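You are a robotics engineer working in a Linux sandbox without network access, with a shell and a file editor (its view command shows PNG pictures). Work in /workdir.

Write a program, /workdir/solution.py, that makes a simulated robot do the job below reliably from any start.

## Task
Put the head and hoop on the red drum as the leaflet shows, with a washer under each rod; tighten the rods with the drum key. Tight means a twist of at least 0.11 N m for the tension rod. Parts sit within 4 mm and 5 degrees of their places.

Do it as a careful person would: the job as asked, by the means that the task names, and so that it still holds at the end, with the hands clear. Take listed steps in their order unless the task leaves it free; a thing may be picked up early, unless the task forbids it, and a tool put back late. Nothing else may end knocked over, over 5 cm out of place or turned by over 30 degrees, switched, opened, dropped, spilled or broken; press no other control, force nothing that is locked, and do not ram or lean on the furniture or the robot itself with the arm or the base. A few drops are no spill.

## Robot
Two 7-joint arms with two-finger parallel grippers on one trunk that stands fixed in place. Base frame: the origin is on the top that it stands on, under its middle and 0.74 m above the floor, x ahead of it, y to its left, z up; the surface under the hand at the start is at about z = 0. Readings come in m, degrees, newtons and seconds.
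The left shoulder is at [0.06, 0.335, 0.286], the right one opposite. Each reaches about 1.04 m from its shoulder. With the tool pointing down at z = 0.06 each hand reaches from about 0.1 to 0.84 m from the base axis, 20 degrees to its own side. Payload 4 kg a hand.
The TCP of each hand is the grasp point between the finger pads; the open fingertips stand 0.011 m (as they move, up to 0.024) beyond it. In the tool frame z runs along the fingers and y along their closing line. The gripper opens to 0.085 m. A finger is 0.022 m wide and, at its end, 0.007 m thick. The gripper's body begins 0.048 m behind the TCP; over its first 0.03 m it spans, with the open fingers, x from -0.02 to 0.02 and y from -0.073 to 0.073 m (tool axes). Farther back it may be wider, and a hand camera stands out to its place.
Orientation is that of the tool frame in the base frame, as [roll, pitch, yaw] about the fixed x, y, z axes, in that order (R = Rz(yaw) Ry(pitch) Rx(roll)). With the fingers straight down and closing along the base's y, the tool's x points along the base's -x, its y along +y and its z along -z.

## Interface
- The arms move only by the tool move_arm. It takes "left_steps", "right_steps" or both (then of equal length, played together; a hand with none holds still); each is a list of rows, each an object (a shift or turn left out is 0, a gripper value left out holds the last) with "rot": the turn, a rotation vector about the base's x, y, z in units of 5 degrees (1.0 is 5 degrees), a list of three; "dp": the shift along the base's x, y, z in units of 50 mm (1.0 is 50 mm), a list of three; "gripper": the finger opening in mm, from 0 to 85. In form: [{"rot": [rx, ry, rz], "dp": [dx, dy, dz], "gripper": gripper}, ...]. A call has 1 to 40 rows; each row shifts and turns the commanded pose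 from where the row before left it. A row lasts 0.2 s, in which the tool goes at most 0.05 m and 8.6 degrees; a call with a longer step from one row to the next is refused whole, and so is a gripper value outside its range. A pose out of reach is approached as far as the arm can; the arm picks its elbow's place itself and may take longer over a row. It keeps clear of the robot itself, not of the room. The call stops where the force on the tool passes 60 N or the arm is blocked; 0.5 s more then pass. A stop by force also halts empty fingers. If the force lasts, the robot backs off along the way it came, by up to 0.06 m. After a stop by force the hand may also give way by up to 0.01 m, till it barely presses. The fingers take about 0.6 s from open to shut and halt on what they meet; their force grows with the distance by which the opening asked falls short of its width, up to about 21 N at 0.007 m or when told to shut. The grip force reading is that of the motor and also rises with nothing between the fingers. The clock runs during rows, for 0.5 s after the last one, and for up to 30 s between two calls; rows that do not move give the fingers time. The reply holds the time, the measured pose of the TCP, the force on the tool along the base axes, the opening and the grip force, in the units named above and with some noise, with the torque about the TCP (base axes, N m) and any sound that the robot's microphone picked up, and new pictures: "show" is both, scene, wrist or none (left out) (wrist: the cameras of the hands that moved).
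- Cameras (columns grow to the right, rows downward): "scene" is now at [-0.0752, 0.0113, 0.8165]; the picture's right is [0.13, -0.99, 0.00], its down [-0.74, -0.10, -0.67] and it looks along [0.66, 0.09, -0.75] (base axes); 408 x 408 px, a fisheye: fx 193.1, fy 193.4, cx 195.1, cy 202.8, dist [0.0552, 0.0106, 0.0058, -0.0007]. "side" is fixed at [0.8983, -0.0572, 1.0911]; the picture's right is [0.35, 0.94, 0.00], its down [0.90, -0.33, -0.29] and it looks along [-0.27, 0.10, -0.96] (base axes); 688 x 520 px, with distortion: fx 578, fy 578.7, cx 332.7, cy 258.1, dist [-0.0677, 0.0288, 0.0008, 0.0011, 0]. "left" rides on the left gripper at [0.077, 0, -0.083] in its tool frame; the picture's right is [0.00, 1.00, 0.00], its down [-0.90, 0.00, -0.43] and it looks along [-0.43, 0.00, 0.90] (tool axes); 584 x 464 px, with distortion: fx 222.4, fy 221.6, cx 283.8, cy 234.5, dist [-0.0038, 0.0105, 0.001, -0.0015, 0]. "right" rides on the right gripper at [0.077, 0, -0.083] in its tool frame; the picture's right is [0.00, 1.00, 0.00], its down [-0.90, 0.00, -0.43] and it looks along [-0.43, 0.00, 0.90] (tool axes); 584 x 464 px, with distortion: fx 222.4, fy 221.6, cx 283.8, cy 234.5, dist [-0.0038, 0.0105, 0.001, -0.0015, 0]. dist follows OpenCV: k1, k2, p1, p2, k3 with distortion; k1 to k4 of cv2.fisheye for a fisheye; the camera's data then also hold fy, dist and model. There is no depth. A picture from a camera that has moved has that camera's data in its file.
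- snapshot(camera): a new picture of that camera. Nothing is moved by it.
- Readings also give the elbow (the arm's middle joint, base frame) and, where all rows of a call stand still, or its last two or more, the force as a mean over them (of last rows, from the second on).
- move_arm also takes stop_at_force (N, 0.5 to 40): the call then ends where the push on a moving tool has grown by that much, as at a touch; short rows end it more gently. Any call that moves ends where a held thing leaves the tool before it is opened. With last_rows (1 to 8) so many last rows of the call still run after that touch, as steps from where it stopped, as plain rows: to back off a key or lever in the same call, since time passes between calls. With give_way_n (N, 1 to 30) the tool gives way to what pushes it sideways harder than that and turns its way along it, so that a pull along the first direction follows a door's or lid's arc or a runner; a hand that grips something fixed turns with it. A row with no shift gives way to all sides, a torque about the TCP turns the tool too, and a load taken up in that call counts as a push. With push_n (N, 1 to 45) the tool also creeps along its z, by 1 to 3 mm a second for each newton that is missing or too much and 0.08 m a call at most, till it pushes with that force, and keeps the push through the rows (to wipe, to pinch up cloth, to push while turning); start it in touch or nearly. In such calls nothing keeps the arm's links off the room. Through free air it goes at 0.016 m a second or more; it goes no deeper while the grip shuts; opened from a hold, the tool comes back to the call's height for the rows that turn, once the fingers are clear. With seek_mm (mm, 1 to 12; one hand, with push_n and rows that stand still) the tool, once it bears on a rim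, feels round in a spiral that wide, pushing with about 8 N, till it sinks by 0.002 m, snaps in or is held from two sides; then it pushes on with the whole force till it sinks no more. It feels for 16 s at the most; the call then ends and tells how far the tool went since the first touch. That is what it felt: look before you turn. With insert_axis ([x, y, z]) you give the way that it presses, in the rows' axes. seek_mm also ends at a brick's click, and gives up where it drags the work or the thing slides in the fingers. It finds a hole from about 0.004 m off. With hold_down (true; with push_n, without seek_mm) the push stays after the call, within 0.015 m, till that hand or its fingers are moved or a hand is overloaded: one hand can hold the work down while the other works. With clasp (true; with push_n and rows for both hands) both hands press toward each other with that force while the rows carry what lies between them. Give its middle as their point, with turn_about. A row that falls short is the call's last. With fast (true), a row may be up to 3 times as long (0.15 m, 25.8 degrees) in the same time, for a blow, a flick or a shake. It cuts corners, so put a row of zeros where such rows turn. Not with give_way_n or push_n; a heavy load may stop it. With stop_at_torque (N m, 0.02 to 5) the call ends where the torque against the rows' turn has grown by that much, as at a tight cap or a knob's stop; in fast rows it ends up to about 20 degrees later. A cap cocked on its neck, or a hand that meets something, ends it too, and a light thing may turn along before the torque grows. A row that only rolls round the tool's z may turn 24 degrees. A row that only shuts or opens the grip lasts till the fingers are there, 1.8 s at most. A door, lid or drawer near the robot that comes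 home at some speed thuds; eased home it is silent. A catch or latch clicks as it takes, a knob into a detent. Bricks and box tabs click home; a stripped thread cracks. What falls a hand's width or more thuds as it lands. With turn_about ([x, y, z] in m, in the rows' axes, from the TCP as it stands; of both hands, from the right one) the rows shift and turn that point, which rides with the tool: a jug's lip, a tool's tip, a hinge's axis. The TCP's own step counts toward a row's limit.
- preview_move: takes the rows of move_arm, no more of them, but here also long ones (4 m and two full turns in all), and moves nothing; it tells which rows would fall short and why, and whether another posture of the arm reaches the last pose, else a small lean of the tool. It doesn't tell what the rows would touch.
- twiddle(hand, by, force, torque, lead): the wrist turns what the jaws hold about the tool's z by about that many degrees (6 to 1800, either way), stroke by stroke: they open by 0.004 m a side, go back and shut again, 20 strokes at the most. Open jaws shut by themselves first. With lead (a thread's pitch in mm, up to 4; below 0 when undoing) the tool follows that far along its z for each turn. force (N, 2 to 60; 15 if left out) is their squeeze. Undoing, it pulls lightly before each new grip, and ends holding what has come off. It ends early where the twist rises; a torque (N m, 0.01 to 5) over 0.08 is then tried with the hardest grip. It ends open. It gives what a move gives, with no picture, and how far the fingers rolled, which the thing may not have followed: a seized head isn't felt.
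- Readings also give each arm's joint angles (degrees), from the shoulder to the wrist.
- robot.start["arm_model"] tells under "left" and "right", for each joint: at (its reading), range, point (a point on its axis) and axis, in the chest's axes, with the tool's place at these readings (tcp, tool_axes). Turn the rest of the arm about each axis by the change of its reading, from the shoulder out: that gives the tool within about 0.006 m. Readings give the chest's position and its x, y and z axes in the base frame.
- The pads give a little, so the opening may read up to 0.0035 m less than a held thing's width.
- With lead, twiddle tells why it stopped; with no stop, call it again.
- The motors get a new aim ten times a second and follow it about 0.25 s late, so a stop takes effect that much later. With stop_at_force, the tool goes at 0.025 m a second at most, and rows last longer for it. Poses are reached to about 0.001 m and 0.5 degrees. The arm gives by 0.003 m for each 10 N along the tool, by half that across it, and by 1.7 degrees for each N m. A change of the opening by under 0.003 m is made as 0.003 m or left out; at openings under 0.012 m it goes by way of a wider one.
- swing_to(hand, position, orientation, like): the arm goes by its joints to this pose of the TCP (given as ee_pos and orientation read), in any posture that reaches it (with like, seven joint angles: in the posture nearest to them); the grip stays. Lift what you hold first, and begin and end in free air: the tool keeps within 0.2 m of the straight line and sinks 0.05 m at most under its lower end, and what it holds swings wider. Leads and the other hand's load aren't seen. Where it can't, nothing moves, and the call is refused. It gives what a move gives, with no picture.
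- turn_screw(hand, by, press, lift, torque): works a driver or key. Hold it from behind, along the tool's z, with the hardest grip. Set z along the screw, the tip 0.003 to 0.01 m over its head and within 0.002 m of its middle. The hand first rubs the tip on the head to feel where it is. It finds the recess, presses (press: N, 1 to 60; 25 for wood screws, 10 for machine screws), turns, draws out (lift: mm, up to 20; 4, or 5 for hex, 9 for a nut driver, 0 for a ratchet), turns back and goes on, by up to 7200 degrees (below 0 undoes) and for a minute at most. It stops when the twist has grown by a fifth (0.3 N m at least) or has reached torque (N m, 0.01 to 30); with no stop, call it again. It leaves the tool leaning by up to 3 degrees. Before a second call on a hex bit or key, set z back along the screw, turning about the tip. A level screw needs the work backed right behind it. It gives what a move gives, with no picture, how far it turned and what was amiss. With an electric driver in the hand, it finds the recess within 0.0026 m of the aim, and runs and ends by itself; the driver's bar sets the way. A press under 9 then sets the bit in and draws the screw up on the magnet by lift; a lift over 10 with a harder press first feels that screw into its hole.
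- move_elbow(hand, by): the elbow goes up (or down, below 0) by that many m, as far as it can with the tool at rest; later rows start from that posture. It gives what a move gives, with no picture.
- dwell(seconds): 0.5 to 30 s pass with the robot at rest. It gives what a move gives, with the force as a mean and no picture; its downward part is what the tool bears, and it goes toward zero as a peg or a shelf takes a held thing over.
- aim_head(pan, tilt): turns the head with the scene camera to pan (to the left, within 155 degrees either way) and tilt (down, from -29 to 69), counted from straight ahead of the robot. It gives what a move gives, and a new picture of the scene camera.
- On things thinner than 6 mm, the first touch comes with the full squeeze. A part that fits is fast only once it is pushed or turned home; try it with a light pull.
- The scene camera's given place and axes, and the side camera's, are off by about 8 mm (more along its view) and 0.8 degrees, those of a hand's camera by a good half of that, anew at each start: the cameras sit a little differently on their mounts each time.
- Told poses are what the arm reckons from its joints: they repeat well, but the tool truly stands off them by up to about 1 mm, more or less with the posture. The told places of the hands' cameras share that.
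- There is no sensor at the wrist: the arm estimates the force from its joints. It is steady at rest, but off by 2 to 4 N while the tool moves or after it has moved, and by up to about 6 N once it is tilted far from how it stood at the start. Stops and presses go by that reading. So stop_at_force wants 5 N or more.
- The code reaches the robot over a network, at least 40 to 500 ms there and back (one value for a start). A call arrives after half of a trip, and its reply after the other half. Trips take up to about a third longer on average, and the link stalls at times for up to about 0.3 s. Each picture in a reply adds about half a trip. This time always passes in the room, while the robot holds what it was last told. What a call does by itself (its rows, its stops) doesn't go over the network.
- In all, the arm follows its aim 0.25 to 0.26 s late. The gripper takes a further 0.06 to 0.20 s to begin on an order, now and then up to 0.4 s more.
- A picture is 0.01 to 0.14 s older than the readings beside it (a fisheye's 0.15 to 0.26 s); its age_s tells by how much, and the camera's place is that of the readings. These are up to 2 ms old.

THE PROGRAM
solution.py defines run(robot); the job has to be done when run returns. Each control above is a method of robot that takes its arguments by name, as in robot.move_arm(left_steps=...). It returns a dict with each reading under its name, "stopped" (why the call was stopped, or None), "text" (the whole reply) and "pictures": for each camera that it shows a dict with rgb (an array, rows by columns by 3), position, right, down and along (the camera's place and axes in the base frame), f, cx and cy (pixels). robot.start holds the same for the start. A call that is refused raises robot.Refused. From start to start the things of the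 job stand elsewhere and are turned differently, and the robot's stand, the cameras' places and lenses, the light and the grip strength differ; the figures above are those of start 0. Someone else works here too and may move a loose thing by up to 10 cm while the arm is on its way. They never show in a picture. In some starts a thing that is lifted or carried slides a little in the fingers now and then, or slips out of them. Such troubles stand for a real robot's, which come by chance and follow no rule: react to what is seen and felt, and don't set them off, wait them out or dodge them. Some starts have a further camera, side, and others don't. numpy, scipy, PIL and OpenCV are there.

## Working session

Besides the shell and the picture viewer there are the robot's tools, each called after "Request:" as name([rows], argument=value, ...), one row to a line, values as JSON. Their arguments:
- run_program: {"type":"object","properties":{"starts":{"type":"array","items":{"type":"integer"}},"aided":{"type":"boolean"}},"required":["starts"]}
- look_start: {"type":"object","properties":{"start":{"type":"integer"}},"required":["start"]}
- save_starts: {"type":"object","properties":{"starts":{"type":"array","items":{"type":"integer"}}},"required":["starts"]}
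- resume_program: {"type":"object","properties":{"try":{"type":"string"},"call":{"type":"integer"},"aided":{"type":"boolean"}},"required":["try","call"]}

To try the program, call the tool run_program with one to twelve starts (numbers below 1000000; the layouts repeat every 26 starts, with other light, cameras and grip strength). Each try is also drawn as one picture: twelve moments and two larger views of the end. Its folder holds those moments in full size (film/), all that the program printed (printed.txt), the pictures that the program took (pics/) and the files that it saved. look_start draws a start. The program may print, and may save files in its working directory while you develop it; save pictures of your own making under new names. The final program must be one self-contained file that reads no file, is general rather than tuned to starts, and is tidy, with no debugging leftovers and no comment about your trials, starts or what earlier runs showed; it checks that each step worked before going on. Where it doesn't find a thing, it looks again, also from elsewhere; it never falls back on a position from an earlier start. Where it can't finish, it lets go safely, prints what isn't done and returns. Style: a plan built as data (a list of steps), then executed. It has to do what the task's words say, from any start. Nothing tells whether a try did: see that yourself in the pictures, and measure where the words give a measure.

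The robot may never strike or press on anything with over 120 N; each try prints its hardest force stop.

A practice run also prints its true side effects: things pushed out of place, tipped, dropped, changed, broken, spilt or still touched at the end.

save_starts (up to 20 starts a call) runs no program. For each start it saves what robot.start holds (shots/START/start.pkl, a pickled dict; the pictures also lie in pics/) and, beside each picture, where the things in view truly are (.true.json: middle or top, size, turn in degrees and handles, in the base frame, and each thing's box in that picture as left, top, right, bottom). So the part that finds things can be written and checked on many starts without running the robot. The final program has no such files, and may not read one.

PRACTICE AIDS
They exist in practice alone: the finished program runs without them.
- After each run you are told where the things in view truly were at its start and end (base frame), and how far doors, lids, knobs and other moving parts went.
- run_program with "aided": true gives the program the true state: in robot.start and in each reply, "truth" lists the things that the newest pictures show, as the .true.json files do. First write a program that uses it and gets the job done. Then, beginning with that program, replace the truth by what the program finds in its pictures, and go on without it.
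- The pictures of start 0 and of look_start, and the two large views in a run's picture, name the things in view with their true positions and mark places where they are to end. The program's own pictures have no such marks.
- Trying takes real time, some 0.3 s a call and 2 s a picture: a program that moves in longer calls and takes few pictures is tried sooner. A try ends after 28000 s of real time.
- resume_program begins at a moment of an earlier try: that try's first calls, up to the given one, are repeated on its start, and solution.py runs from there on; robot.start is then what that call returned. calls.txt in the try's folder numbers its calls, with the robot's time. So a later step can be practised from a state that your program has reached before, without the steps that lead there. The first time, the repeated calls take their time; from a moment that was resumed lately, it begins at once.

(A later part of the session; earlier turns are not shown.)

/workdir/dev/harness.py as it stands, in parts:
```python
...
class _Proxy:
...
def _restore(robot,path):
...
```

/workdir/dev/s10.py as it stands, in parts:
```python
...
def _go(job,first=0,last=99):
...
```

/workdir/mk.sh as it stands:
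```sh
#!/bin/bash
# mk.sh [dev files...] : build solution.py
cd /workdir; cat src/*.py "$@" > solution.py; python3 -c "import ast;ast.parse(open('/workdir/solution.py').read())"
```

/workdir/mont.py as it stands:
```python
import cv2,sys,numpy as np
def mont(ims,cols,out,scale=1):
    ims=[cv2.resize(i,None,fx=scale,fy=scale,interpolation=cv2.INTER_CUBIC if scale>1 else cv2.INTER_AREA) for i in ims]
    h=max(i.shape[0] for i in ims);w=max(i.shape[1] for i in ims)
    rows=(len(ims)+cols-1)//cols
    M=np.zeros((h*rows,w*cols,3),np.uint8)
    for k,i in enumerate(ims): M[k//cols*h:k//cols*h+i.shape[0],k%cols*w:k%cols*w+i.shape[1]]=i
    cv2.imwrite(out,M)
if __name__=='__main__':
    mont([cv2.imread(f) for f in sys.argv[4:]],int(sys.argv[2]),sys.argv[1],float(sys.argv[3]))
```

```bash
cd /workdir && cat src/g_small.py src/h_key.py src/y_plan.py src/z_run.py
```

```text
# ---------------------------------------------------------------- washers and rods
# A shape gives a part's outline, about the middle of its foot, as seen from an eye in the part's axes.

EAR_EDGE = np.vstack([arc(0.0107, -0.003, 20, -58, 58),
                      *(segment((0.006, 0.0089 * s, -0.003), (-0.007, 0.0184 * s, -0.003), 10) for s in (1, -1))])
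WASHER_TRIES = [(ahead, 0.0, 0.0) for ahead in (0.0, 0.002, -0.002, 0.004, -0.004)]
WASHER_PLAY = 0.0015  # how far a rod can stand off the middle of an ear's hole


def washer_shape(eye):
    return np.vstack([post(eye, WASHER_RADIUS, 0.0, WASHER_TALL), arc(WASHER_BORE, WASHER_TALL - 0.001, 14)])


def rod_shape(eye):
    corners = ROD_SQUARE / np.sqrt(2) * heading(np.arange(45, 406, 90)) + ROD_LONG * UP
    return np.vstack([arc(*ROD_COLLAR, 28), *(segment(a, b, 4) for a, b in zip(corners, corners[1:]))])


def key_shape(eye):
    return block(eye, KEY_WING, KEY_TALL, 0.003)


def bare_ear(eye):
    return np.vstack([EAR_EDGE, arc(0.0040, -0.0015, 20)])


def washer_on_ear(eye):
    return np.vstack([EAR_EDGE, washer_shape(eye)])


def racked_rod(eye):
    edges = [segment((x, -0.025, RACK_TOP), (x, 0.025, RACK_TOP), 14) for x in (-RACK_HALF, RACK_HALF)]
    holes = [arc(0.0033, RACK_TOP, 12, centre=(0.0, y)) for y in (-RACK_PITCH, 0.0, RACK_PITCH)]
    return np.vstack([rod_shape(eye), *edges, *holes])


def rack_end(eye):
    """The top of the rack, about the foot of the key's peg."""
    end = RACK_ENDS[1] - KEY_SLOT
    return np.vstack([*(segment((x, -0.04, 0.0), (x, end, 0.0), 20) for x in (-RACK_HALF, RACK_HALF)),
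                      segment((-RACK_HALF, end, 0.0), (RACK_HALF, end, 0.0), 24)])


def racked_key(eye):
    return np.vstack([key_shape(eye), rack_end(eye)])


def over_ear(shape, spot, station):
    """The shape of a part that stands at a lug, with the washer and the ear below its head."""
    below = placed(np.vstack([EAR_EDGE, arc(WASHER_RADIUS, WASHER_TALL, 28)]), (EAR_SEAT - spot.at[2]) * UP, station - spot.yaw)
    return lambda eye: np.vstack([shape(eye), below])


def locate(views, shape, guess, reach=0.005, least=0.25):
    """A small thing near a guess and at its height; None if it is not there."""
    outlines = {view: guess.put(shape(turn(-guess.yaw * UP) @ (view.eye - guess.at))) for view in views}
    shift, = search(views, outlines[views[0]], grid((0.0, 0.0), reach, 0.0005), 1.0)
    shift, match = fit(views, lambda values, view: placed(outlines[view], level(values)), shift[:2], (0.0005, 0.0005), (0.7,))
    return Spot(guess.at + level(shift), guess.yaw) if match > least else None


@dataclass
class Part:
    """A kind of small part, and how the fingers take it."""
    name: str
    racked: object  # its shape in the rack
    slots: tuple  # its places along the rack
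    foot: float  # the height of its foot there
    grip: float  # the height of the fingertips over its foot
    inset: float  # how far from the middle of the pads it is held
    lean: float
    opening: float
    width: float

    def pose(self, foot, side):
        tip = np.array([-self.inset, 0.0, fingertip(self.width)])
        return pose_with(tip, foot + self.grip * UP, tool_axes(side, self.lean, side + 180))

    def home(self, job, index=0):
        return Spot(level(job.slot(self.slots[index]), self.foot), job.rack.yaw)


WASHER = Part("washer", washer_shape, tuple(RACK_PITCH * np.arange(4)), RACK_TOP, 0.0025, 0.0045, 10.0, 0.026, 0.0142)
ROD = Part("rod", racked_rod, tuple(RACK_PITCH * np.arange(4, 8)), 0.0, 0.0523, 0.003, 10.0, 0.020, 0.0053)
KEY = Part("key", racked_key, (KEY_SLOT,), RACK_TOP, 0.027, 0.0, 0.0, 0.024, 0.007)


@dataclass
class Rod:
    """A rod in its lug: its foot, the heading of its head's flats, and how far it has been turned in."""
    at: np.ndarray
    yaw: float
    turned: float = 0.0

    @property
    def socket(self):
        """Where the key's foot is when it is on this rod."""
        return self.at + (ROD_LONG - KEY_SOCKET) * UP


class Grasp:
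    """A small part between the fingers of a hand."""

    def __init__(self, hand, part, foot):
        self.hand, self.part = hand, part
        self.tip = (foot - hand.pose.at) @ hand.pose.axes * (1, 0, 1)

    def pose(self, foot, side):
        return pose_with(self.tip, foot, self.part.pose(foot, side).axes)

    @property
    def foot(self):
        return self.hand.pose.point(self.tip)

    def holds(self):
        return -0.002 < self.hand.opening - self.part.width < 0.003

    def check(self):
        if not self.holds():
            raise Trouble(f"the {self.part.name} is no longer in the fingers")

    def survey(self, foot, side):
        """Two views of what lies below, with the part's foot carried to a place."""
        views = [self.hand.look_from(self.pose(foot - inward * heading(side), side)) for inward in (0.022, 0.0)]
        self.check()
        return views

    def aim_at(self, foot, side):
        self.hand.settle(self.pose(foot, side), self.tip)

    def lower(self, z, force=6.0):
        """Straight down until the part's foot is at this height or touches; give its height."""
        self.hand.feel(self.hand.aim.shifted((z - self.foot[2]) * UP), force)
        self.check()
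        return self.foot[2]

    def insert(self, mouth, side, least, most, force, tries):
        """Sink the part's foot in at a mouth; where it meets the edge, lift it and try a little beside."""
        for ahead, aside, twist in tries:
            self.aim_at(mouth + turn(side * UP) @ (ahead, aside, 0.007), side + twist)
            if self.lower(mouth[2] - most, force) < mouth[2] - least:
                return
            self.hand.rise(0.007)
        raise Trouble(f"the {self.part.name} did not go in")

    def firm(self):
        """Whether the part holds the hand still against a slight sway to either side."""
        hand, rest, places = self.hand, self.hand.aim, []
        across = rest.axes[:, 1]
        for sway in (0.002, -0.002):
            hand.rig.play({hand: [rest.shifted(sway * across)] * 3})
            places.append(hand.pose.at @ across)
        hand.move(rest)
        return places[0] - places[1] < 0.0007

    def regrip(self, foot):
        """Open on the standing part, and shut again with the tool's axis over its foot."""
        hand = self.hand
        hand.grip(self.part.opening)
        hand.rise(0.003)
        pose = self.part.pose(foot, hand.pose.side)
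        hand.aim = hand.pose
        hand.move(pose)
        hand.grip(0.0)
        self.tip = (foot - hand.pose.at) @ hand.pose.axes * (1, 0, 1)
        self.check()


def room(job, hand, part, foot, side, drum=True, rack=True):
    """How much clearance and reach a hand has to spare when it holds a part at a place."""
    pose = part.pose(foot, side)
    body = gripper_points(part.opening)
    gap = job.clearance(pose.point(body[body[:, 2] < -0.01]), drum, rack)
    return min(gap, hand.spare_reach(pose.shifted(0.03 * UP)))


def take(job, hand, part, shape, guess, side):
    """Shut the fingers on a standing part."""
    hover = part.pose(guess.at + 0.022 * UP, side)
    found = locate([hand.look_from(hover, CRUISE, part.opening)], shape, guess, 0.0035, 0.25)
    if found is None:
        found = locate([hand.look_from(hover.shifted(0.015 * UP - 0.05 * heading(side)), 0.0)], shape, guess, 0.008, 0.25)
    if found is None:
        raise Trouble(f"the {part.name} was not found")
    pose = part.pose(found.at, side)
    if norm(level(pose.at - hand.aim.at)) > 0.01:
        hand.travel(pose.shifted(0.008 * UP))
    hand.settle(pose.shifted(0.008 * UP), (found.at - pose.at) @ pose.axes)
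    hand.feel(hand.aim.shifted((pose.at[2] - hand.pose.at[2]) * UP))
    hand.grip(0.0)
    job.held = Grasp(hand, part, found.at)
    job.held.check()
    return job.held


def fetch(job, part, index):
    """A part from the rack, in the hand that has the most room there and at the lug it is for."""
    home = part.home(job, index)
    place = job.lug(index, EAR_SEAT if part is WASHER else EAR_SEAT + WASHER_TALL)

    def ease(hand, side):
        return (min(room(job, hand, part, home.at, side), room(job, hand, part, place, job.station(index), drum=False), 0.025)
                - 0.00002 * abs(side) + 0.01 * hand.spare_reach(part.pose(home.at, side)))
    hand, side = max(product(job.rig.hands, home.yaw + np.array([0, 90, -90])), key=lambda pair: ease(*pair))
    grasp = take(job, job.alone(hand), part, part.racked, home, side)
    hand.rise(RACK_TOP + 0.014 - part.foot, 0.006)
    grasp.check()
    return grasp


def let_go(job, rise=0.03):
    hand = job.held.hand
    hand.grip(job.held.part.width + 0.011)
    job.held = None
    hand.rise(rise)
    return hand


def put_washer(job, index):
    side, seat = job.station(index), job.lug(index, EAR_SEAT)
    hand = job.nearest(WASHER.pose(seat, side))
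    if index not in job.washers:
        grasp = job.held or fetch(job, WASHER, index)
        ear = locate(grasp.survey(seat + 0.035 * UP, side), bare_ear, Spot(seat, side), 0.006, 0.22)
        if ear is None:
            raise Trouble("an ear of the hoop was not found")
        grasp.aim_at(ear.at + 0.009 * UP, side)
        grasp.lower(EAR_SEAT + 0.0005)
        hand, job.washers[index] = let_go(job), ear
    for out, up in ((0.02, 0.052), (-0.04, 0.06)):
        pose = Pose(seat + up * UP + out * heading(side), tool_axes(side, WASHER.lean, side + 180))
        washer = locate([job.alone(hand).look_from(pose, CRUISE, 0.04)], washer_shape, job.washers[index], 0.004)
        if washer is not None:
            job.washers[index] = washer
            return
    raise Trouble("a washer does not sit on its ear")


def thread_rod(grasp, axis, side, swing):
    """Push a rod down along an axis, its tip swung a little off it; tell whether the lug's thread took it."""
    hand, along = grasp.hand, (swing - ROD.grip * UP) / norm(swing - ROD.grip * UP)
    axes = turn(np.degrees(np.cross(-UP, along))) @ ROD.pose(axis, side).axes
    hand.settle(pose_with(grasp.tip, level(axis + swing, LUG_TOP + 0.006), axes), grasp.tip)
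    hand.feel(hand.aim.shifted((grasp.foot[2] - ROD_SEAT + 0.002) * along), 8.0)
    grasp.check()
    return grasp.firm() or grasp.firm()


def put_rod(job, index):
    side, washer, grasp = job.station(index), job.washers[index], job.held or fetch(job, ROD, index)
    washer = locate(grasp.survey(washer.at + (WASHER_TALL + 0.025) * UP, side), washer_on_ear, washer, 0.004, 0.22)
    if washer is None:
        raise Trouble("a washer was not found on its ear")
    grasp.insert(washer.at + WASHER_TALL * UP, side, 0.008, 0.030, 6.0, WASHER_TRIES)
    toward = level(job.lug(index) - washer.at)
    axis = washer.at + toward * min(0.55, WASHER_PLAY / norm(toward))
    for swing in [np.zeros(3), *0.0025 * heading(bearing(toward) + np.array([0, 72, -72, 144, -144]))]:
        if thread_rod(grasp, axis, side, swing):
            job.washers[index], job.rods[index] = washer, Rod(level(grasp.foot, ROD_SEAT), side)
            return let_go(job)
        grasp.hand.rise(LUG_TOP + 0.005 - grasp.foot[2], 0.004)
    grasp.aim_at(level(washer.at, LUG_TOP + 0.008), side)
    raise Trouble("a rod does not go into its lug")


# ---------------------------------------------------------------- the key

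KEY_CLEAR, KEY_LOOSE = 0.056, 0.013  # an opening clear of the wing, and one that drives it without dragging the drum
KEY_SLACK, KEY_GIVE = 6.5, 10.0  # degrees of play on a rod, and of give per N m
KEY_TRIES = [(0.0, 0.0, 0.0), (0.0012, 0.0, 0.0), (-0.0012, 0.0, 0.0), (0.0, 0.001, 0.0), (0.0, -0.001, 0.0),
             (0.0, 0.0, 11.0), (0.0, 0.0, -11.0), (0.0025, 0.0, 0.0), (-0.0025, 0.0, 0.0),
             (0.0, 0.0, 23.0), (0.0, 0.0, -23.0), (0.0, 0.0, 35.0), (0.0, 0.0, -35.0), (0.0, 0.0, 45.0)]
WING_TOP = [(x, KEY_TALL) for x in np.linspace(-0.018, 0.018, 30)]  # smooth in a picture
WING_GLINT = [(0.0212, 0.0397), (0.0220, 0.0392), (0.0227, 0.0383)]  # the rounding, which mirrors the room
RUN_IN, TIGHT_STEP = 2130.0, 8.0  # the turn that leaves a collar just over its washer, and the steps after it
TWIST = 0.22  # N m, twice what counts as tight


def wing_ends(eye):
    """The two rounded ends of the key's wing, as seen from an eye in line with it."""
    caps = []
    for x, z, out, spread in ((0.020, 0.028, 1, 65), (-0.020, 0.037, -1, 40)):
        sight = (x, 0.0, z) - eye * (1, 0, 1)
        axes = np.array([out * np.cross(sight, (0.0, 1.0, 0.0)) / norm(sight), (0.0, 1.0, 0.0), (0.0, 0.0, 0.0)])
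        cap = arc(0.0033, 0.0, 11, -spread, spread, (-0.0003, 0.0))
        caps.append(np.hstack([cap[:, :3] @ axes + (x, 0.0, z), cap[:, 3:] @ axes]))
    return np.vstack(caps)


def key_offset(view, grasp, direction, offsets):
    """By which of these offsets along a direction of the tool the held key sits off its believed place."""
    key = Spot(view.pose.point(grasp.tip), view.pose.side)
    ends = key.put(wing_ends(turn(-key.yaw * UP) @ (view.eye - key.at)))
    top, glint = (key.put(np.array([(x, 0.0, z, 0.0, 1.0, 0.0) for x, z in line])) for line in (WING_TOP, WING_GLINT))
    scores = []
    for aside in (-0.0005, 0.0, 0.0005):
        shifts = np.pad((np.outer(offsets, direction) + (0.0, aside, 0.0)) @ view.pose.axes.T, ((0, 0), (0, 3)))[:, None]
        scores.append(view.edges(ends + shifts).mean(1) + 0.5 * view.edges(glint + shifts).mean(1)
                      - 0.5 * view.edges(top + shifts).max(1).clip(0))
    return offsets[(np.max(scores, 0) - 0.08 * np.minimum((offsets / 0.003) ** 2, 1)).argmax()]


def gauge_key(grasp):
    """Measure where along its wing the fingers hold the key, while it still stands on its seat."""
    grasp.tip[0] += key_offset(grasp.hand.look(), grasp, (1.0, 0.0, 0.0), np.arange(-80, 81) * 0.0001)


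def look_past_key(grasp):
    """A view from the hand that carries the key; it also shows whether the key has slid down."""
    grasp.check()
    view = grasp.hand.look()
    slid = key_offset(view, grasp, UP, np.arange(-20, 121) * 0.0001)
    grasp.tip[2] += slid if slid > 0.0025 else 0.0
    return view


def stroke(pose, angle, shift=np.zeros(3)):
    """Poses that roll a tool clockwise by an angle, with a shift halfway."""
    rolls = [pose.turned(-angle * u, pose.at) for u in np.linspace(0, 1, int(abs(angle) // 23) + 2)]
    half = len(rolls) // 2
    return rolls[1:half + 1] + [roll.shifted(shift) for roll in rolls[half:]]


def roll(hand, angle):
    hand.rig.play({hand: stroke(hand.aim, angle)})


def best_side(hand, foot, sides):
    """The heading of the key's wing from which the wrist has the most room for a half turn."""
    def strain(side):
        pose = KEY.pose(foot + 0.03 * UP, side)
        way = hand.route(pose, CRUISE, stroke(pose, 180))
        return max(abs(hand.wrist_angles(way + stroke(pose, 180))).max(), 150) + 0.2 * len(way)
    return min(sides, key=strain)


def key_reach(job, hand, index):
    return hand.spare_reach(KEY.pose(job.rods[index].socket + 0.012 * UP, 0.0))


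def lift_key(job):
    """Draw the key off its rod; it comes freely only once the twist is taken off it."""
    if job.key_on is None:
        return
    grasp, hand = job.held, job.held.hand
    for back in (KEY_SLACK, 3.0, 3.0, -9.0):
        roll(hand, -back)
        hand.grip(0.0)
        grasp.check()
        gauge_key(grasp)
        seat, load = hand.pose, min(hand.read("contact_force")[2], 2.0)
        stuck = hand.rise(0.018, 0.004, stop_at_force=8) or load - hand.read("contact_force")[2] > 6.5
        grasp.check()
        if stuck and hand.feel(seat) and hand.pose.at[2] > seat.at[2] + 0.004:
            stuck = hand.rise(0.01)
        if not stuck:
            job.key_on = None
            return
        grasp.regrip(seat.point(grasp.tip))
    raise Trouble("the key sticks on a rod")


def seat_key(grasp, seat, side):
    grasp.insert(seat + KEY_SOCKET * UP, side, 0.0022, KEY_SOCKET + 0.004, 8.0, KEY_TRIES)


def key_onto(job, index):
    """Set the held key on a rod."""
    grasp, rod = job.held, job.rods[index]
    hand = grasp.hand
    lift_key(job)
    side = best_side(hand, rod.socket, rod.yaw + 90 * np.arange(4))
    hover = grasp.pose(rod.socket + 0.026 * UP, side)
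    hand.travel(hover.shifted(-0.07 * heading(side)), 0.19, then=stroke(hover, 180))
    found = locate([look_past_key(grasp)], over_ear(rod_shape, rod, job.station(index)), Spot(rod.at, rod.yaw), 0.008, 0.35)
    if found is None:
        raise Trouble("a rod was not found in its lug")
    rod.at = found.at
    hand.move(grasp.pose(rod.socket + 0.024 * UP, side))
    seat_key(grasp, rod.socket, side)
    job.key_on = index
    grasp.regrip(rod.socket)


def leave_key(job, foot):
    """Let the key stand where it is."""
    job.key = Spot(foot, job.held.hand.pose.side + job.key_flip)
    let_go(job, 0.025)


def take_key(job, hand=None):
    """Take hold of the key where it stands, on a rod or on its peg."""
    key = KEY.home(job) if job.key_on is None else job.key
    hand = job.alone(hand or job.nearest(KEY.pose(key.at, 0.0)))
    if job.key_on is None:
        job.key_flip = 0.0
        gauge_key(take(job, hand, KEY, KEY.racked, key, key.yaw))
        hand.rise(0.022, 0.005)
        job.held.check()
    else:
        side = best_side(hand, key.at, (key.yaw, key.yaw + 180))
        take(job, hand, KEY, over_ear(key_shape, key, job.station(job.key_on)), key, side)
        job.key_flip = key.yaw - side


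def pass_key(job, hand):
    """The other hand takes the key over from a rod that both reach."""
    def both_reach(index):
        return min(*(key_reach(job, hand, index) for hand in job.rig.hands), 0.02) + 0.012 * (index == job.key_on)
    relay = max(job.rods, key=both_reach)
    if relay != job.key_on:
        key_onto(job, relay)
    leave_key(job, job.rods[relay].socket)
    take_key(job, hand)


class Strokes:
    """Turns of the key on a rod, corrected by how the last ones strayed from the rod's axis."""

    def __init__(self, job, index):
        if job.held is None:
            take_key(job)
        best = max(job.rig.hands, key=lambda hand: key_reach(job, hand, index))
        if best is not job.held.hand and key_reach(job, job.held.hand, index) < 0.004:
            pass_key(job, best)
        if job.key_on != index:
            key_onto(job, index)
        self.job, self.hand, self.rod = job, job.held.hand, job.rods[index]
        self.stray, self.shifted, self.relief = np.zeros((3, 3))

    def error(self):
        return self.rod.socket - self.job.held.foot

    def go_back(self):
        """Let the key stand and turn the open hand back by half a turn."""
        hand = self.hand
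        hand.rig.play({hand: [hand.aim] + stroke(hand.aim, -180, -self.shifted - ROD_PITCH / 2 * UP)}, KEY_CLEAR)
        self.shifted, self.job.key_flip = np.zeros(3), self.job.key_flip + 180
        if norm(self.error()) > 0.0013:
            self.stray = self.stray - 0.8 * self.error()
            hand.move(hand.aim.shifted(0.8 * self.error()))

    def turn(self, angle, opening, rest=0, **options):
        """Turn clockwise by an angle, or by as much of it as one stroke gives, with the fingers at an opening."""
        hand, rod = self.hand, self.rod
        if hand.wrist > max(WRIST_END - min(angle, 180), 180 - WRIST_END):
            self.go_back()
        angle, before, wide = min(angle, 180, WRIST_END - hand.wrist), hand.pose.side, hand.opening > KEY_LOOSE + 0.003
        shift, self.relief = self.stray * angle / 180 + self.relief, np.zeros(3)
        way = [hand.aim] * wide + stroke(hand.aim, angle, shift)
        stopped = hand.rig.play({hand: way + way[-1:] * rest}, opening if wide else None, **options)
        if hand.opening < KEY.width - 0.002:
            raise Trouble("the key is no longer in the fingers")
        done = wrap(before - hand.pose.side - angle / 2) + angle / 2
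        rod.turned, rod.yaw = rod.turned + done, hand.pose.side + KEY_SLACK
        rod.at, self.shifted = rod.at - ROD_PITCH * done / 360 * UP, self.shifted + shift
        if done > 170:
            self.stray = self.stray + 0.7 * self.error()
        return stopped

    def release(self):
        """Open the fingers with the arm at rest; the fall of the wrist's torque is the rod's twist."""
        torque, force = self.hand.read("ft_torque"), self.hand.read("contact_force")
        self.hand.grip(KEY.opening)
        self.relief = np.clip(0.0001 * (force - self.hand.read("contact_force")), -0.0005, 0.0005)
        return float(torque[2] - self.hand.read("ft_torque")[2])

    def unwind(self, twist):
        """Turn the open hand back by what the grip gave under this twist."""
        roll(self.hand, -KEY_GIVE * twist)
        self.rod.yaw += KEY_GIVE * twist


def run_down(job, index):
    """Turn a rod in until its collar is just over the washer."""
    strokes = Strokes(job, index)
    hand = strokes.hand
    hand.grip(KEY_LOOSE)
    for _ in range(30):
        if strokes.rod.turned > RUN_IN - 10:
            hand.grip(0.0)
            return job.held.check()
        if strokes.turn(RUN_IN - strokes.rod.turned, KEY_LOOSE, stop_at_torque=0.45) and (twist := strokes.release()) > TWIST:
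            return strokes.unwind(twist + 2.0)
    raise Trouble("a rod does not turn")


def tighten(job, index):
    """Turn a rod on in small steps until it has taken the full twist twice running."""
    strokes, last = Strokes(job, index), 0.0
    for _ in range(60):
        strokes.turn(TIGHT_STEP, 0.0, rest=3)
        twist = strokes.release()
        if min(twist, last + 0.04) > TWIST or twist > 1.6 * TWIST:
            return strokes.unwind(twist)
        last = twist
    raise Trouble("a rod turns without getting tight")


def return_key(job):
    """The key back on its peg, the same way round as it stood."""
    home = KEY.home(job)
    best = job.nearest(KEY.pose(home.at, 0.0))
    if job.held is None:
        take_key(job)
    if best is not job.held.hand:
        pass_key(job, best)
    lift_key(job)
    grasp, side = job.held, home.yaw - job.key_flip
    best.travel(grasp.pose(home.at + 0.035 * UP, side), CRUISE)
    peg = locate([look_past_key(grasp)], rack_end, home)
    if peg is None:
        raise Trouble("the key's peg was not found")
    seat_key(grasp, peg.at, side)
    leave_key(job, peg.at)
    if locate([best.look()], key_shape, peg, 0.003) is None:
        raise Trouble("the key does not stand on its peg")


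# ---------------------------------------------------------------- the plan

def unwind_arms(job):
    for hand in job.rig.hands:
        hand.unwind()


def clear_hands(job):
    for hand in job.rig.hands:
        hand.park()


TRIES, CROSSWISE = 4, (3, 1, 0, 2)
PLAN = [
    ("ready the arms", unwind_arms),
    ("find the head", locate_head),
    ("measure the right camera", measure_right_camera),
    ("find the leaflet and the rack", locate_furnishings),
    ("put the head on the shell", fit_head),
    ("measure the left camera", measure_left_camera),
    ("put the hoop on the head", fit_hoop_on),
    *((f"put washer {k + 1} on its ear", put_washer, k) for k in range(4)),
    *((f"put rod {k + 1} into its lug", put_rod, k) for k in range(4)),
    *((f"run rod {k + 1} down", run_down, k) for k in range(4)),
    *((f"tighten rod {k + 1}", tighten, k) for k in CROSSWISE),
    ("put the key back", return_key),
    ("move the hands clear", clear_hands),
]


def free_hands(job):
    """Put down what is clasped, leave the key on its rod, and lift the hands into free air."""
    if job.clasp is not None:
        job.clasp.put_back()
    if job.key_on is not None and job.held is not None:
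        leave_key(job, job.rods[job.key_on].socket)
    if job.held is not None and not job.held.holds():
        job.held = None
    for hand in job.rig.hands:
        hand.braced, hand.aim = False, hand.pose
        if hand.opening < 0.023 and (job.held is None or job.held.hand is not hand):
            hand.grip(0.024)
    job.rig.move({hand: hand.within_reach(hand.aim.shifted(max(CRUISE - hand.aim.at[2], 0.0) * UP)) for hand in job.rig.hands}, 0.01)


def recover(job):
    """After trouble: free the hands, and see where the drum is."""
    free_hands(job)
    unwind_arms(job)
    if len(job.drum_shape) > 1:
        locate_drum(job, job.alone(job.held.hand if job.held else job.right))


def lay_down(job):
    """Set a held small part down on the table, beside the drum."""
    if job.held is not None:
        hand = job.held.hand
        hand.travel(job.held.pose(level(job.drum.at, 0.03) + 0.19 * heading(90 * hand.outward), 0.0), CRUISE)
        job.held.lower(0.0)
        let_go(job)


def attempt(job, name, action, *arguments):
    """Do one step of the plan, trying again after trouble; tell whether it is done."""
    for retry in range(TRIES):
        try:
            if retry:
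                recover(job)
            action(job, *arguments)
            return True
        except Trouble as trouble:
            print(f"{name}: {trouble}")
    return False


def give_up(job, steps):
    for action in (free_hands, lay_down, clear_hands):
        try:
            action(job)
        except Trouble as trouble:
            print(f"while letting go: {trouble}")
    print("Not done: " + "; ".join(name for name, *_ in steps))


def run(robot):
    job = Job(robot)
    for number, step in enumerate(PLAN):
        if not attempt(job, *step):
            return give_up(job, PLAN[number:])
    print("The drum is assembled.")
```

```bash
cd /workdir && cat dev/harness.py dev/s10.py dv.py
```

```text
# ================= development harness (never part of the final program)
import pickle as _pk, os as _os, time as _time, traceback as _tb, builtins as _bi
_MADE=[0]; _MOST=[1100]; _LONGEST=[4200]; _T0=_time.time()
_OUT=open('out.txt','w'); _VIEWS=[]; _TAG=['']; _N=[0]; _W=[110]; _ROBOT=[None]; _TRUTH=[None]
def dbg(*a):
    _OUT.write(' '.join(str(x) for x in a)+'\n'); _OUT.flush()
def print(*a): dbg('PRINT',*a); _bi.print(*a)
mm=lambda x:np.round(np.array(x)*1000,1).tolist()
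class _Proxy:
    def __init__(s,r): s._r=r; s.start=r.start; s.Refused=r.Refused
    def __getattr__(s,n):
        f=getattr(s._r,n)
        def g(**k):
            _N[0]+=1; _MADE[0]+=1
            if _MADE[0]>_MOST[0] or _time.time()-_T0>_LONGEST[0]: raise RuntimeError('harness limit')
            r=f(**k)
            if r.get('truth') is not None: _TRUTH[0]=r['truth']
            if n!='snapshot':
                hs=[h for h in('left','right') if h+'_steps' in k or k.get('hand')==h or n=='dwell']
                ex=[l for l in r['text'].split('\n') if not l.startswith(('time','left_','right_','chest','head pan','left joints','right joints'))]
                dbg(f"  #{_N[0]} t={r['time']} {n if n!='move_arm' else len(k.get('left_steps') or k.get('right_steps'))}",*[f"{h[0]} {mm(r[h+'_ee_pos'])} {r[h+'_orientation']} F{r[h+'_contact_force']} Tz{r[h+'_ft_torque'][2]} w{r[h+'_grip_width']*1000:.1f} q7={r[h+'_joint angles'][6]}" for h in hs],('>> '+' | '.join(e[:_W[0]] for e in ex)) if ex else '')
            return r
        return g
_look0=Hand.look
def _look(self):
    v=_look0(self)
    _VIEWS.append(dict(tag=_TAG[0],n=_N[0],cam=self.name,pic=v.picture,at=v.pose.at,axes=v.pose.axes,opening=v.opening,mount=self.mount.copy(),truth=_TRUTH[0]))
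    dbg(f'  #{_N[0]} view {len(_VIEWS)-1} {self.name}')
    return v
Hand.look=_look
def _save():
    for k in range(0,len(_VIEWS),40): _pk.dump(_VIEWS[k:k+40],open(f'log{k//40}.pkl','wb'))
def true(name): return [t for t in (_TRUTH[0] or []) if t['name']==name]
def _tr(names=('drum shell','drum head','drum hoop')):
    T=_ROBOT[0].snapshot(camera='scene').get('truth') or []
    dbg('   TRUE',*[f"{t['name'][5:]} {t['centre']} y{t['yaw']} t{t['tilt']};" for t in T if t['name'] in names])
def _trace(name):
    f=globals()[name]
    def g(*a,**k):
        r=f(*a,**k); dbg('   =',name,_fmt(r)); return r
    globals()[name]=g
def _fmt(r):
    if isinstance(r,Spot): return f'Spot({mm(r.at)},{r.yaw:.2f},{np.round(r.tilt,2).tolist()})'
    if isinstance(r,tuple): return '('+', '.join(_fmt(x) for x in r)+')'
    if isinstance(r,np.ndarray): return str(mm(r))
    if isinstance(r,float): return f'{r:.4g}'
    return str(r)
for _n in ('find_ring','find_shell','find_turn','refit_hoop','find_hoop','find_leaflet','find_rack','solve_mount','choose_clasp','with_ears','resting_hoop'): _trace(_n)
def _dump(job,index):
    rig=job.rig; robot=rig.robot; rig.robot=None; rd=rig.readings; rig.readings={k:v for k,v in rd.items() if k!='pictures'}
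    import copyreg
    try: _pk.dump(_flat(job),open(f'state_{index:02d}_{_N[0]}.pkl','wb'))
    finally: rig.robot=robot; rig.readings=rd
def _flat(o):
    if isinstance(o,Hand): return ('Hand',o.name)
    if isinstance(o,Job): return dict(job={k:_flat(v) for k,v in vars(o).items() if k not in('rig','left','right')},hands={h.name:{k:_flat(v) for k,v in vars(h).items() if k!='rig'} for h in o.rig.hands})
    if hasattr(o,'__dataclass_fields__'): return ('DC',type(o).__name__,{k:_flat(v) for k,v in vars(o).items()})
    if isinstance(o,list): return [_flat(x) for x in o]
    if isinstance(o,dict): return {k:_flat(v) for k,v in o.items()}
    return o
def _unflat(o,job):
    if isinstance(o,tuple) and o and isinstance(o[0],str) and o[0]=='Hand': return getattr(job,o[1])
    if isinstance(o,tuple) and o and isinstance(o[0],str) and o[0]=='DC': return globals()[o[1]](**{k:_unflat(v,job) for k,v in o[2].items()})
    if isinstance(o,list): return [_unflat(x,job) for x in o]
    if isinstance(o,dict): return {k:_unflat(v,job) for k,v in o.items()}
    return o
def _restore(robot,path):
    import glob as _g
    path=_g.glob(path)[0]; st=_pk.load(open(path,'rb')); _N[0]=int(path[:-4].split('_')[-1])
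    s0=_pk.load(open('/workdir/shots/0/start.pkl','rb')); robot.start=dict(robot.start); robot.start.setdefault('arm_model',s0['arm_model'])
    job=Job(robot)
    for k,v in st['job'].items(): setattr(job,k,_unflat(v,job))
    for h in job.rig.hands:
        for k,v in st['hands'][h.name].items(): setattr(h,k,_unflat(v,job))
    return job
_locate0=locate
def locate(views,shape,guess,reach=0.005,least=0.25):
    r=_locate0(views,shape,guess,reach,-9)
    m=agreement(views,lambda v:r.put(shape(turn(-r.yaw*UP)@(v.eye-r.at))))
    d=r.at-guess.at
    dbg(f'   = {shape.__name__} {mm(r.at)} d(rad,tan)={mm([d@heading(guess.yaw),d@heading(guess.yaw+90)])} match {m:.2f} view {len(_VIEWS)-1}')
    _VIEWS[-1].setdefault('fits',[]).append((shape.__name__,guess.at,guess.yaw,r.at,m))
    return r if m>least else None
def _small():
    T=_ROBOT[0].snapshot(camera='scene').get('truth') or []
    dbg('   TRUE',*[f"{t['name'].split()[-1]} {t['centre']} y{t['yaw']} t{t['tilt']};" for t in T if t['name'].startswith(('drum','sleeved','tension')) and not (abs(t['centre'][0]-.694)<.002 or abs(t['centre'][0]-.644)<.002 and t['centre'][2]<.06)])
_flat0=_flat; _unflat0=_unflat
def _flat(o):
    if isinstance(o,Grasp): return ('Grasp',o.hand.name,o.part.name,o.tip)
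    return _flat0(o)
def _unflat(o,job):
    if isinstance(o,tuple) and o and isinstance(o[0],str) and o[0]=='Grasp':
        h=getattr(job,o[1]); g=Grasp(h,globals()[o[2].upper()],h.pose.at); g.tip=o[3]; return g
    return _unflat0(o,job)
def _rodtruth(hand,at):
    T=_ROBOT[0].snapshot(camera=hand.name).get('truth') or []
    return [(t['name'][:3],t['centre'],t['yaw'],t['tilt']) for t in T if t['name'] in('tension rod','sleeved washer','drum key') and norm(level(np.array(t['centre'])-at))<0.02]
_thread0=thread_rod
def thread_rod(grasp,axis,side,swing):
    r=_thread0(grasp,axis,side,swing); dbg('THREAD',grasp.hand.name,mm(swing@turn(side*UP))[:2],r,f'z{grasp.foot[2]*1e3:.1f}',_rodtruth(grasp.hand,axis)); return r
_firm0=Grasp.firm
def _firm(self):
    hand=self.hand; P=[]; p0=hand.rig.play; across=hand.aim.axes[:,1]
    def play(*a,**k): r=p0(*a,**k); P.append(hand.pose.at@across); return r
    hand.rig.play=play
    try: r=_firm0(self)
    finally: del hand.rig.play
    dbg('FIRM',f'{(P[0]-P[1])*1e3:.1f}'); return r
Grasp.firm=_firm
_rest0=resting_hoop
def resting_hoop(views,guess):
    origin, = search(views, HOOP, grid(guess, 0.006, 0.001, guess[2]), 1.0)
    shift, match = fit(views, lambda values, view: placed(HOOP, origin + level(values)), (0, 0), (0.001, 0.001), (0.7,))
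    dbg('FLAT',mm(origin+level(shift)),f'{match:.2f}'); return _rest0(views,guess)
_release0=Strokes.release
def _release(self):
    w=self.hand.opening; t=_release0(self); dbg('TWIST',f'{self.rod.turned:.0f} {t:.2f} w{w*1000:.1f}'); return t
Strokes.release=_release
def _go(job,first=0,last=99):
    t0=_time.time()
    try:
        for i,(name,f,*a) in enumerate(PLAN):
            if not first<=i<=last: continue
            _TAG[0]=f.__name__; dbg('STEP',i,name,f'real {_time.time()-t0:.0f} robot {job.rig.readings["time"]}')
            if not attempt(job,name,f,*a): dbg('GAVEUP',name); _wreck(job); give_up(job,PLAN[i:]); break
            if f in(fit_hoop_on,clear_hands) or i==14: _small()
            _dump(job,i)
    except Exception:
        dbg('FAIL',_tb.format_exc())
    _save()
def _wreck(job):
    _TAG[0]='wreck'; _small()
    for h in job.rig.hands: h.look()
def run(robot):
    _MOST[0]=1100; _LONGEST[0]=4200
    robot=_ROBOT[0]=_Proxy(robot); _go(Job(robot))
# offline helpers
import glob,pickle,time,numpy as np,cv2
from mont import mont
for f in sorted(glob.glob('/workdir/src/[a-y]_*.py')): exec(compile(open(f).read(),f,'exec'))
def rundir(run): return sorted(glob.glob(f'/workdir/runs/{run}*'))[0]
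def load(run): return [l for f in sorted(glob.glob(f'/workdir/runs/{run}/log*.pkl')) for l in pickle.load(open(f,'rb'))]
def mkview(l,mount=None):
    h=l['cam']; mount=l['mount'] if mount is None else mount[h] if isinstance(mount,dict) else mount
    if 'state' in l:
        s=l['state']; return View(l['pic'],Pose(np.array(s[h+'_ee_pos']),Rotation.from_euler('xyz',s[h+'_orientation'],degrees=True).as_matrix()),s[h+'_grip_width'],mount)
    return View(l['pic'],Pose(l['at'],l['axes']),l['opening'],mount)
_x=np.load('/workdir/cal0.npy'); M0={'right':_x[:6],'left':_x[6:12]}
def draw(v,outlines=(),S=2,box=None,mask=False,gamma=.8,text=None):
    im=(255*(v.rgb[...,::-1]/255)**gamma).astype(np.uint8)
    if mask: im[v.open_sight<.5]=im[v.open_sight<.5]//2+np.array([0,60,0],np.uint8)
    x0,y0,x1,y1=box or (0,0,im.shape[1],im.shape[0])
    im=cv2.copyMakeBorder(im,200,200,200,200,cv2.BORDER_CONSTANT)[y0+200:y1+200,x0+200:x1+200]
    im=cv2.resize(im,None,fx=S,fy=S,interpolation=cv2.INTER_CUBIC if S>=1 else cv2.INTER_AREA)
    for k,o in enumerate(outlines):
        for u in v.project(o[:,:3]): cv2.circle(im,tuple(np.round(((u-[x0,y0]+.5)*S-.5)*16).astype(int).tolist()),16 if S>2.5 else 10,[(0,255,0),(0,0,255),(0,255,255),(255,255,0)][k%4],-1,cv2.LINE_AA,4)
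    if text: cv2.putText(im,str(text),(3,14),0,.45,(0,255,255),1)
    return im
def box_at(v,p,r): u=np.clip(v.project(np.array(p,float)),0,[583,463]).astype(int); return (int(u[0]-r),int(u[1]-r),int(u[0]+r),int(u[1]+r))
mm=lambda x:np.round(np.array(x)*1000,2).tolist()
def tru(l,name): return [t for t in l['truth'] if t['name']==name]
```

```bash
cd /workdir && ls runs/040_start18 | head -60; ls runs/040_start11 | grep state; cat dev/s12.py | head -50; ls runs | tail -20
```

```text
calls.txt
film
film.png
log0.pkl
log1.pkl
log2.pkl
out.txt
pics
printed.txt
solution.py
state_00_0.pkl
state_01_3.pkl
state_02_21.pkl
state_03_25.pkl
state_04_51.pkl
state_05_70.pkl
state_06_122.pkl
state_07_141.pkl
state_08_157.pkl
state_09_176.pkl
state_10_194.pkl
state_11_215.pkl
state_12_238.pkl
state_13_259.pkl
state_14_281.pkl
state_15_320.pkl
state_16_360.pkl
state_17_399.pkl
state_18_445.pkl
state_19_472.pkl
state_00_0.pkl
state_01_3.pkl
state_02_21.pkl
state_03_25.pkl
state_04_51.pkl
state_05_70.pkl
state_06_123.pkl
state_07_142.pkl
state_08_161.pkl
state_09_179.pkl
state_10_195.pkl
state_11_216.pkl
state_12_241.pkl
state_13_263.pkl
state_14_286.pkl
state_15_325.pkl
state_16_369.pkl
def _rodtruth(hand,at):
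    T=_ROBOT[0].snapshot(camera=hand.name).get('truth') or []
    return [(t['name'][:3],t['centre'],t['tilt']) for t in T if t['name'] in('tension rod','sleeved washer') and norm(level(np.array(t['centre'])-at))<0.02]+[('sh',t['centre'][:2]) for t in T if t['name']=='drum shell']
_res0=Grasp.resistance
_LAST={}
def _res(self,sway=0.002):
    hand,rest,F,P=self.hand,self.hand.aim,[],[]
    across=rest.axes[:,1]; z=self.foot[2]; fz=hand.read('contact_force')[2]
    for shift in (sway,-sway):
        hand.rig.play({hand:[rest.shifted(shift*across)]*3}); F.append(hand.read('contact_force')@across); P.append(hand.pose.at@across)
    hand.move(rest); _LAST['r']=f'z{z*1e3:.1f} fz{fz:.1f} dF{F[1]-F[0]:.1f} dP{(P[0]-P[1])*1e3:.1f}'
    return float(F[1]-F[0])
Grasp.resistance=_res
def put_rod(job,index):
    side, grasp = job.station(index), job.held or fetch(job, ROD, index)
    hand=grasp.hand; washer = job.washers[index]
    washer = locate(grasp.survey(washer.at + (WASHER_TALL + 0.025) * UP, side), washer_on_ear, washer, 0.004, 0.22)
    if washer is None: raise Trouble("a washer was not found on its ear")
    grasp.resistance(); dbg('FREE',index,hand.name,_LAST['r'])
    grasp.insert(washer.at + WASHER_TALL * UP, side, 0.008, 0.016, 6.0, WASHER_TRIES)
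    mouth = level(0.7 * job.lug(index) + 0.3 * washer.at, LUG_TOP)
    d=washer.at-job.lug(index); dbg('OFFSET',index,mm([d@heading(side),d@heading(side+90)]))
    u=np.array([(1,0),(0,1),(-1,0),(0,-1)])
    tries=[(0,0)]+[tuple(u[index]*r) for r in (2,3.5)]+[tuple(u[(index+1)%4]*r) for r in (2.7,4.5)]+[(0,0)]
    for n,(a,b) in enumerate(tries):
        thread_rod(grasp,washer,mouth+turn(side*UP)@(a/1e3,b/1e3,0.0))
        dbg('TRY',index,hand.name,f'({a:.1f},{b:.1f})',_LAST['r'],_rodtruth(hand,mouth))
        if n==len(tries)-1: break
        f0=hand.read('contact_force')[2]; st=hand.rise(0.010,0.004,stop_at_force=8)
        dbg('LIFT',bool(st),f"{hand.read('contact_force')[2]-f0:.1f} w{hand.opening*1e3:.1f}",_rodtruth(hand,mouth) if n<2 else '')
        if st or not grasp.holds(): break
    job.rods[index] = Rod(level(mouth, ROD_SEAT), side); let_go(job); dbg('LEFT',_rodtruth(hand,mouth))
_fh0=fit_hoop_on; _ONCE=[True]
def _hoop_twice(job):
    if _ONCE[0] and int(job.drum.yaw)%2==0:
        _ONCE[0]=False; shape=list(job.drum_shape); _fh0(job); job.drum_shape=shape; job.lug_top=LUG_TOP; _small(); raise Trouble('forced')
    _fh0(job)
def run(robot):
    _MOST[0]=700; _LONGEST[0]=2400
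    robot=_ROBOT[0]=_Proxy(robot); job=Job(robot)
    try:
        for i,(name,f,*a) in enumerate(PLAN[:15]):
            f={'put_rod':put_rod,'fit_hoop_on':_hoop_twice}.get(f.__name__,f)
            _TAG[0]=f.__name__; dbg('STEP',i,name,f'robot {job.rig.readings["time"]}')
            if not attempt(job,name,f,*a): dbg('GAVEUP',name); break
            if i in(6,14): _small()
    except Exception: dbg('FAIL',_tb.format_exc())
    _save()
039_start10
039_start11
039_start13
039_start14
039_start17
039_start19
039_start20
039_start8
040_start10
040_start11
040_start12
040_start13
040_start14
040_start17
040_start18
040_start19
040_start20
040_start21
040_start8
040_start9
```

```bash
cd /workdir && cat > dev/r1.py <<'EOF'
def run(robot):
    _MOST[0]=1100; _LONGEST[0]=4200
    robot=_ROBOT[0]=_Proxy(robot); job=_restore(robot,'/workdir/runs/040_start18/state_14_*.pkl'); _go(job,15)
EOF
./mk.sh dev/harness.py dev/s10.py dev/r1.py; sed -n '279,284p' runs/040_start18/calls.txt | cut -c1-150
```

```text
279 555.1 s move_arm
280 556.5 s move_arm
281 556.8 s snapshot
282 561.5 s move_arm
283 561.8 s snapshot
284 563.6 s move_arm
```

Request:
resume_program(try="040_start18", call=281, aided=true)

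```text
start 18: the program ran to its end; ended at 1363 s after 345 calls; force stops 0; side effects: none; picture: runs/041_start18/film.png
truly, at the start (base frame, m): drum shell middle [0.524, -0.066, 0.05], turned -178.0 degrees; drum head middle [0.56, -0.295, 0.069], turned 90.0 degrees; drum hoop middle [0.554, 0.322, 0.015], turned -155.0 degrees; sleeved washer middle [0.694, -0.17, 0.033], turned 90.0 degrees; sleeved washer middle [0.694, -0.132, 0.033], turned 90.0 degrees; sleeved washer middle [0.694, -0.094, 0.033], turned 90.0 degrees; sleeved washer middle [0.694, -0.056, 0.033], turned 90.0 degrees; tension rod middle [0.694, -0.018, 0.03], turned 90.0 degrees; tension rod middle [0.694, 0.02, 0.03], turned 90.0 degrees; tension rod middle [0.694, 0.058, 0.03], turned 90.0 degrees; tension rod middle [0.694, 0.096, 0.03], turned 90.0 degrees; leaflet middle [0.221, -0.022, 0.133], turned 102.0 degrees; drum key middle [0.694, 0.145, 0.05], turned -180.0 degrees
truly, at the end (base frame, m): drum shell middle [0.524, -0.065, 0.05], turned -179.0 degrees; drum head middle [0.524, -0.065, 0.093], turned 74.0 degrees; drum hoop middle [0.524, -0.065, 0.098], turned -179.0 degrees; sleeved washer middle [0.608, 0.023, 0.097], turned 135.0 degrees; sleeved washer middle [0.436, 0.019, 0.097], turned -134.0 degrees; sleeved washer middle [0.44, -0.153, 0.097], turned -45.0 degrees; sleeved washer middle [0.612, -0.149, 0.097], turned 45.0 degrees; tension rod middle [0.608, 0.023, 0.083], turned 88.0 degrees; tension rod middle [0.436, 0.019, 0.083], turned -176.0 degrees; tension rod middle [0.44, -0.153, 0.083], turned -93.0 degrees; tension rod middle [0.613, -0.149, 0.083], turned -10.0 degrees; yellow patch lead middle [0.415, 0.532,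 0.004]; microphone barrel middle [0.34, -0.63, 0.052], turned -90.0 degrees; yellow patch plug middle [0.276, 0.508, 0.008], turned -90.0 degrees; yellow patch plug middle [0.276, 0.556, 0.008], turned -90.0 degrees; green patch lead middle [0.415, 0.625, 0.004]
```

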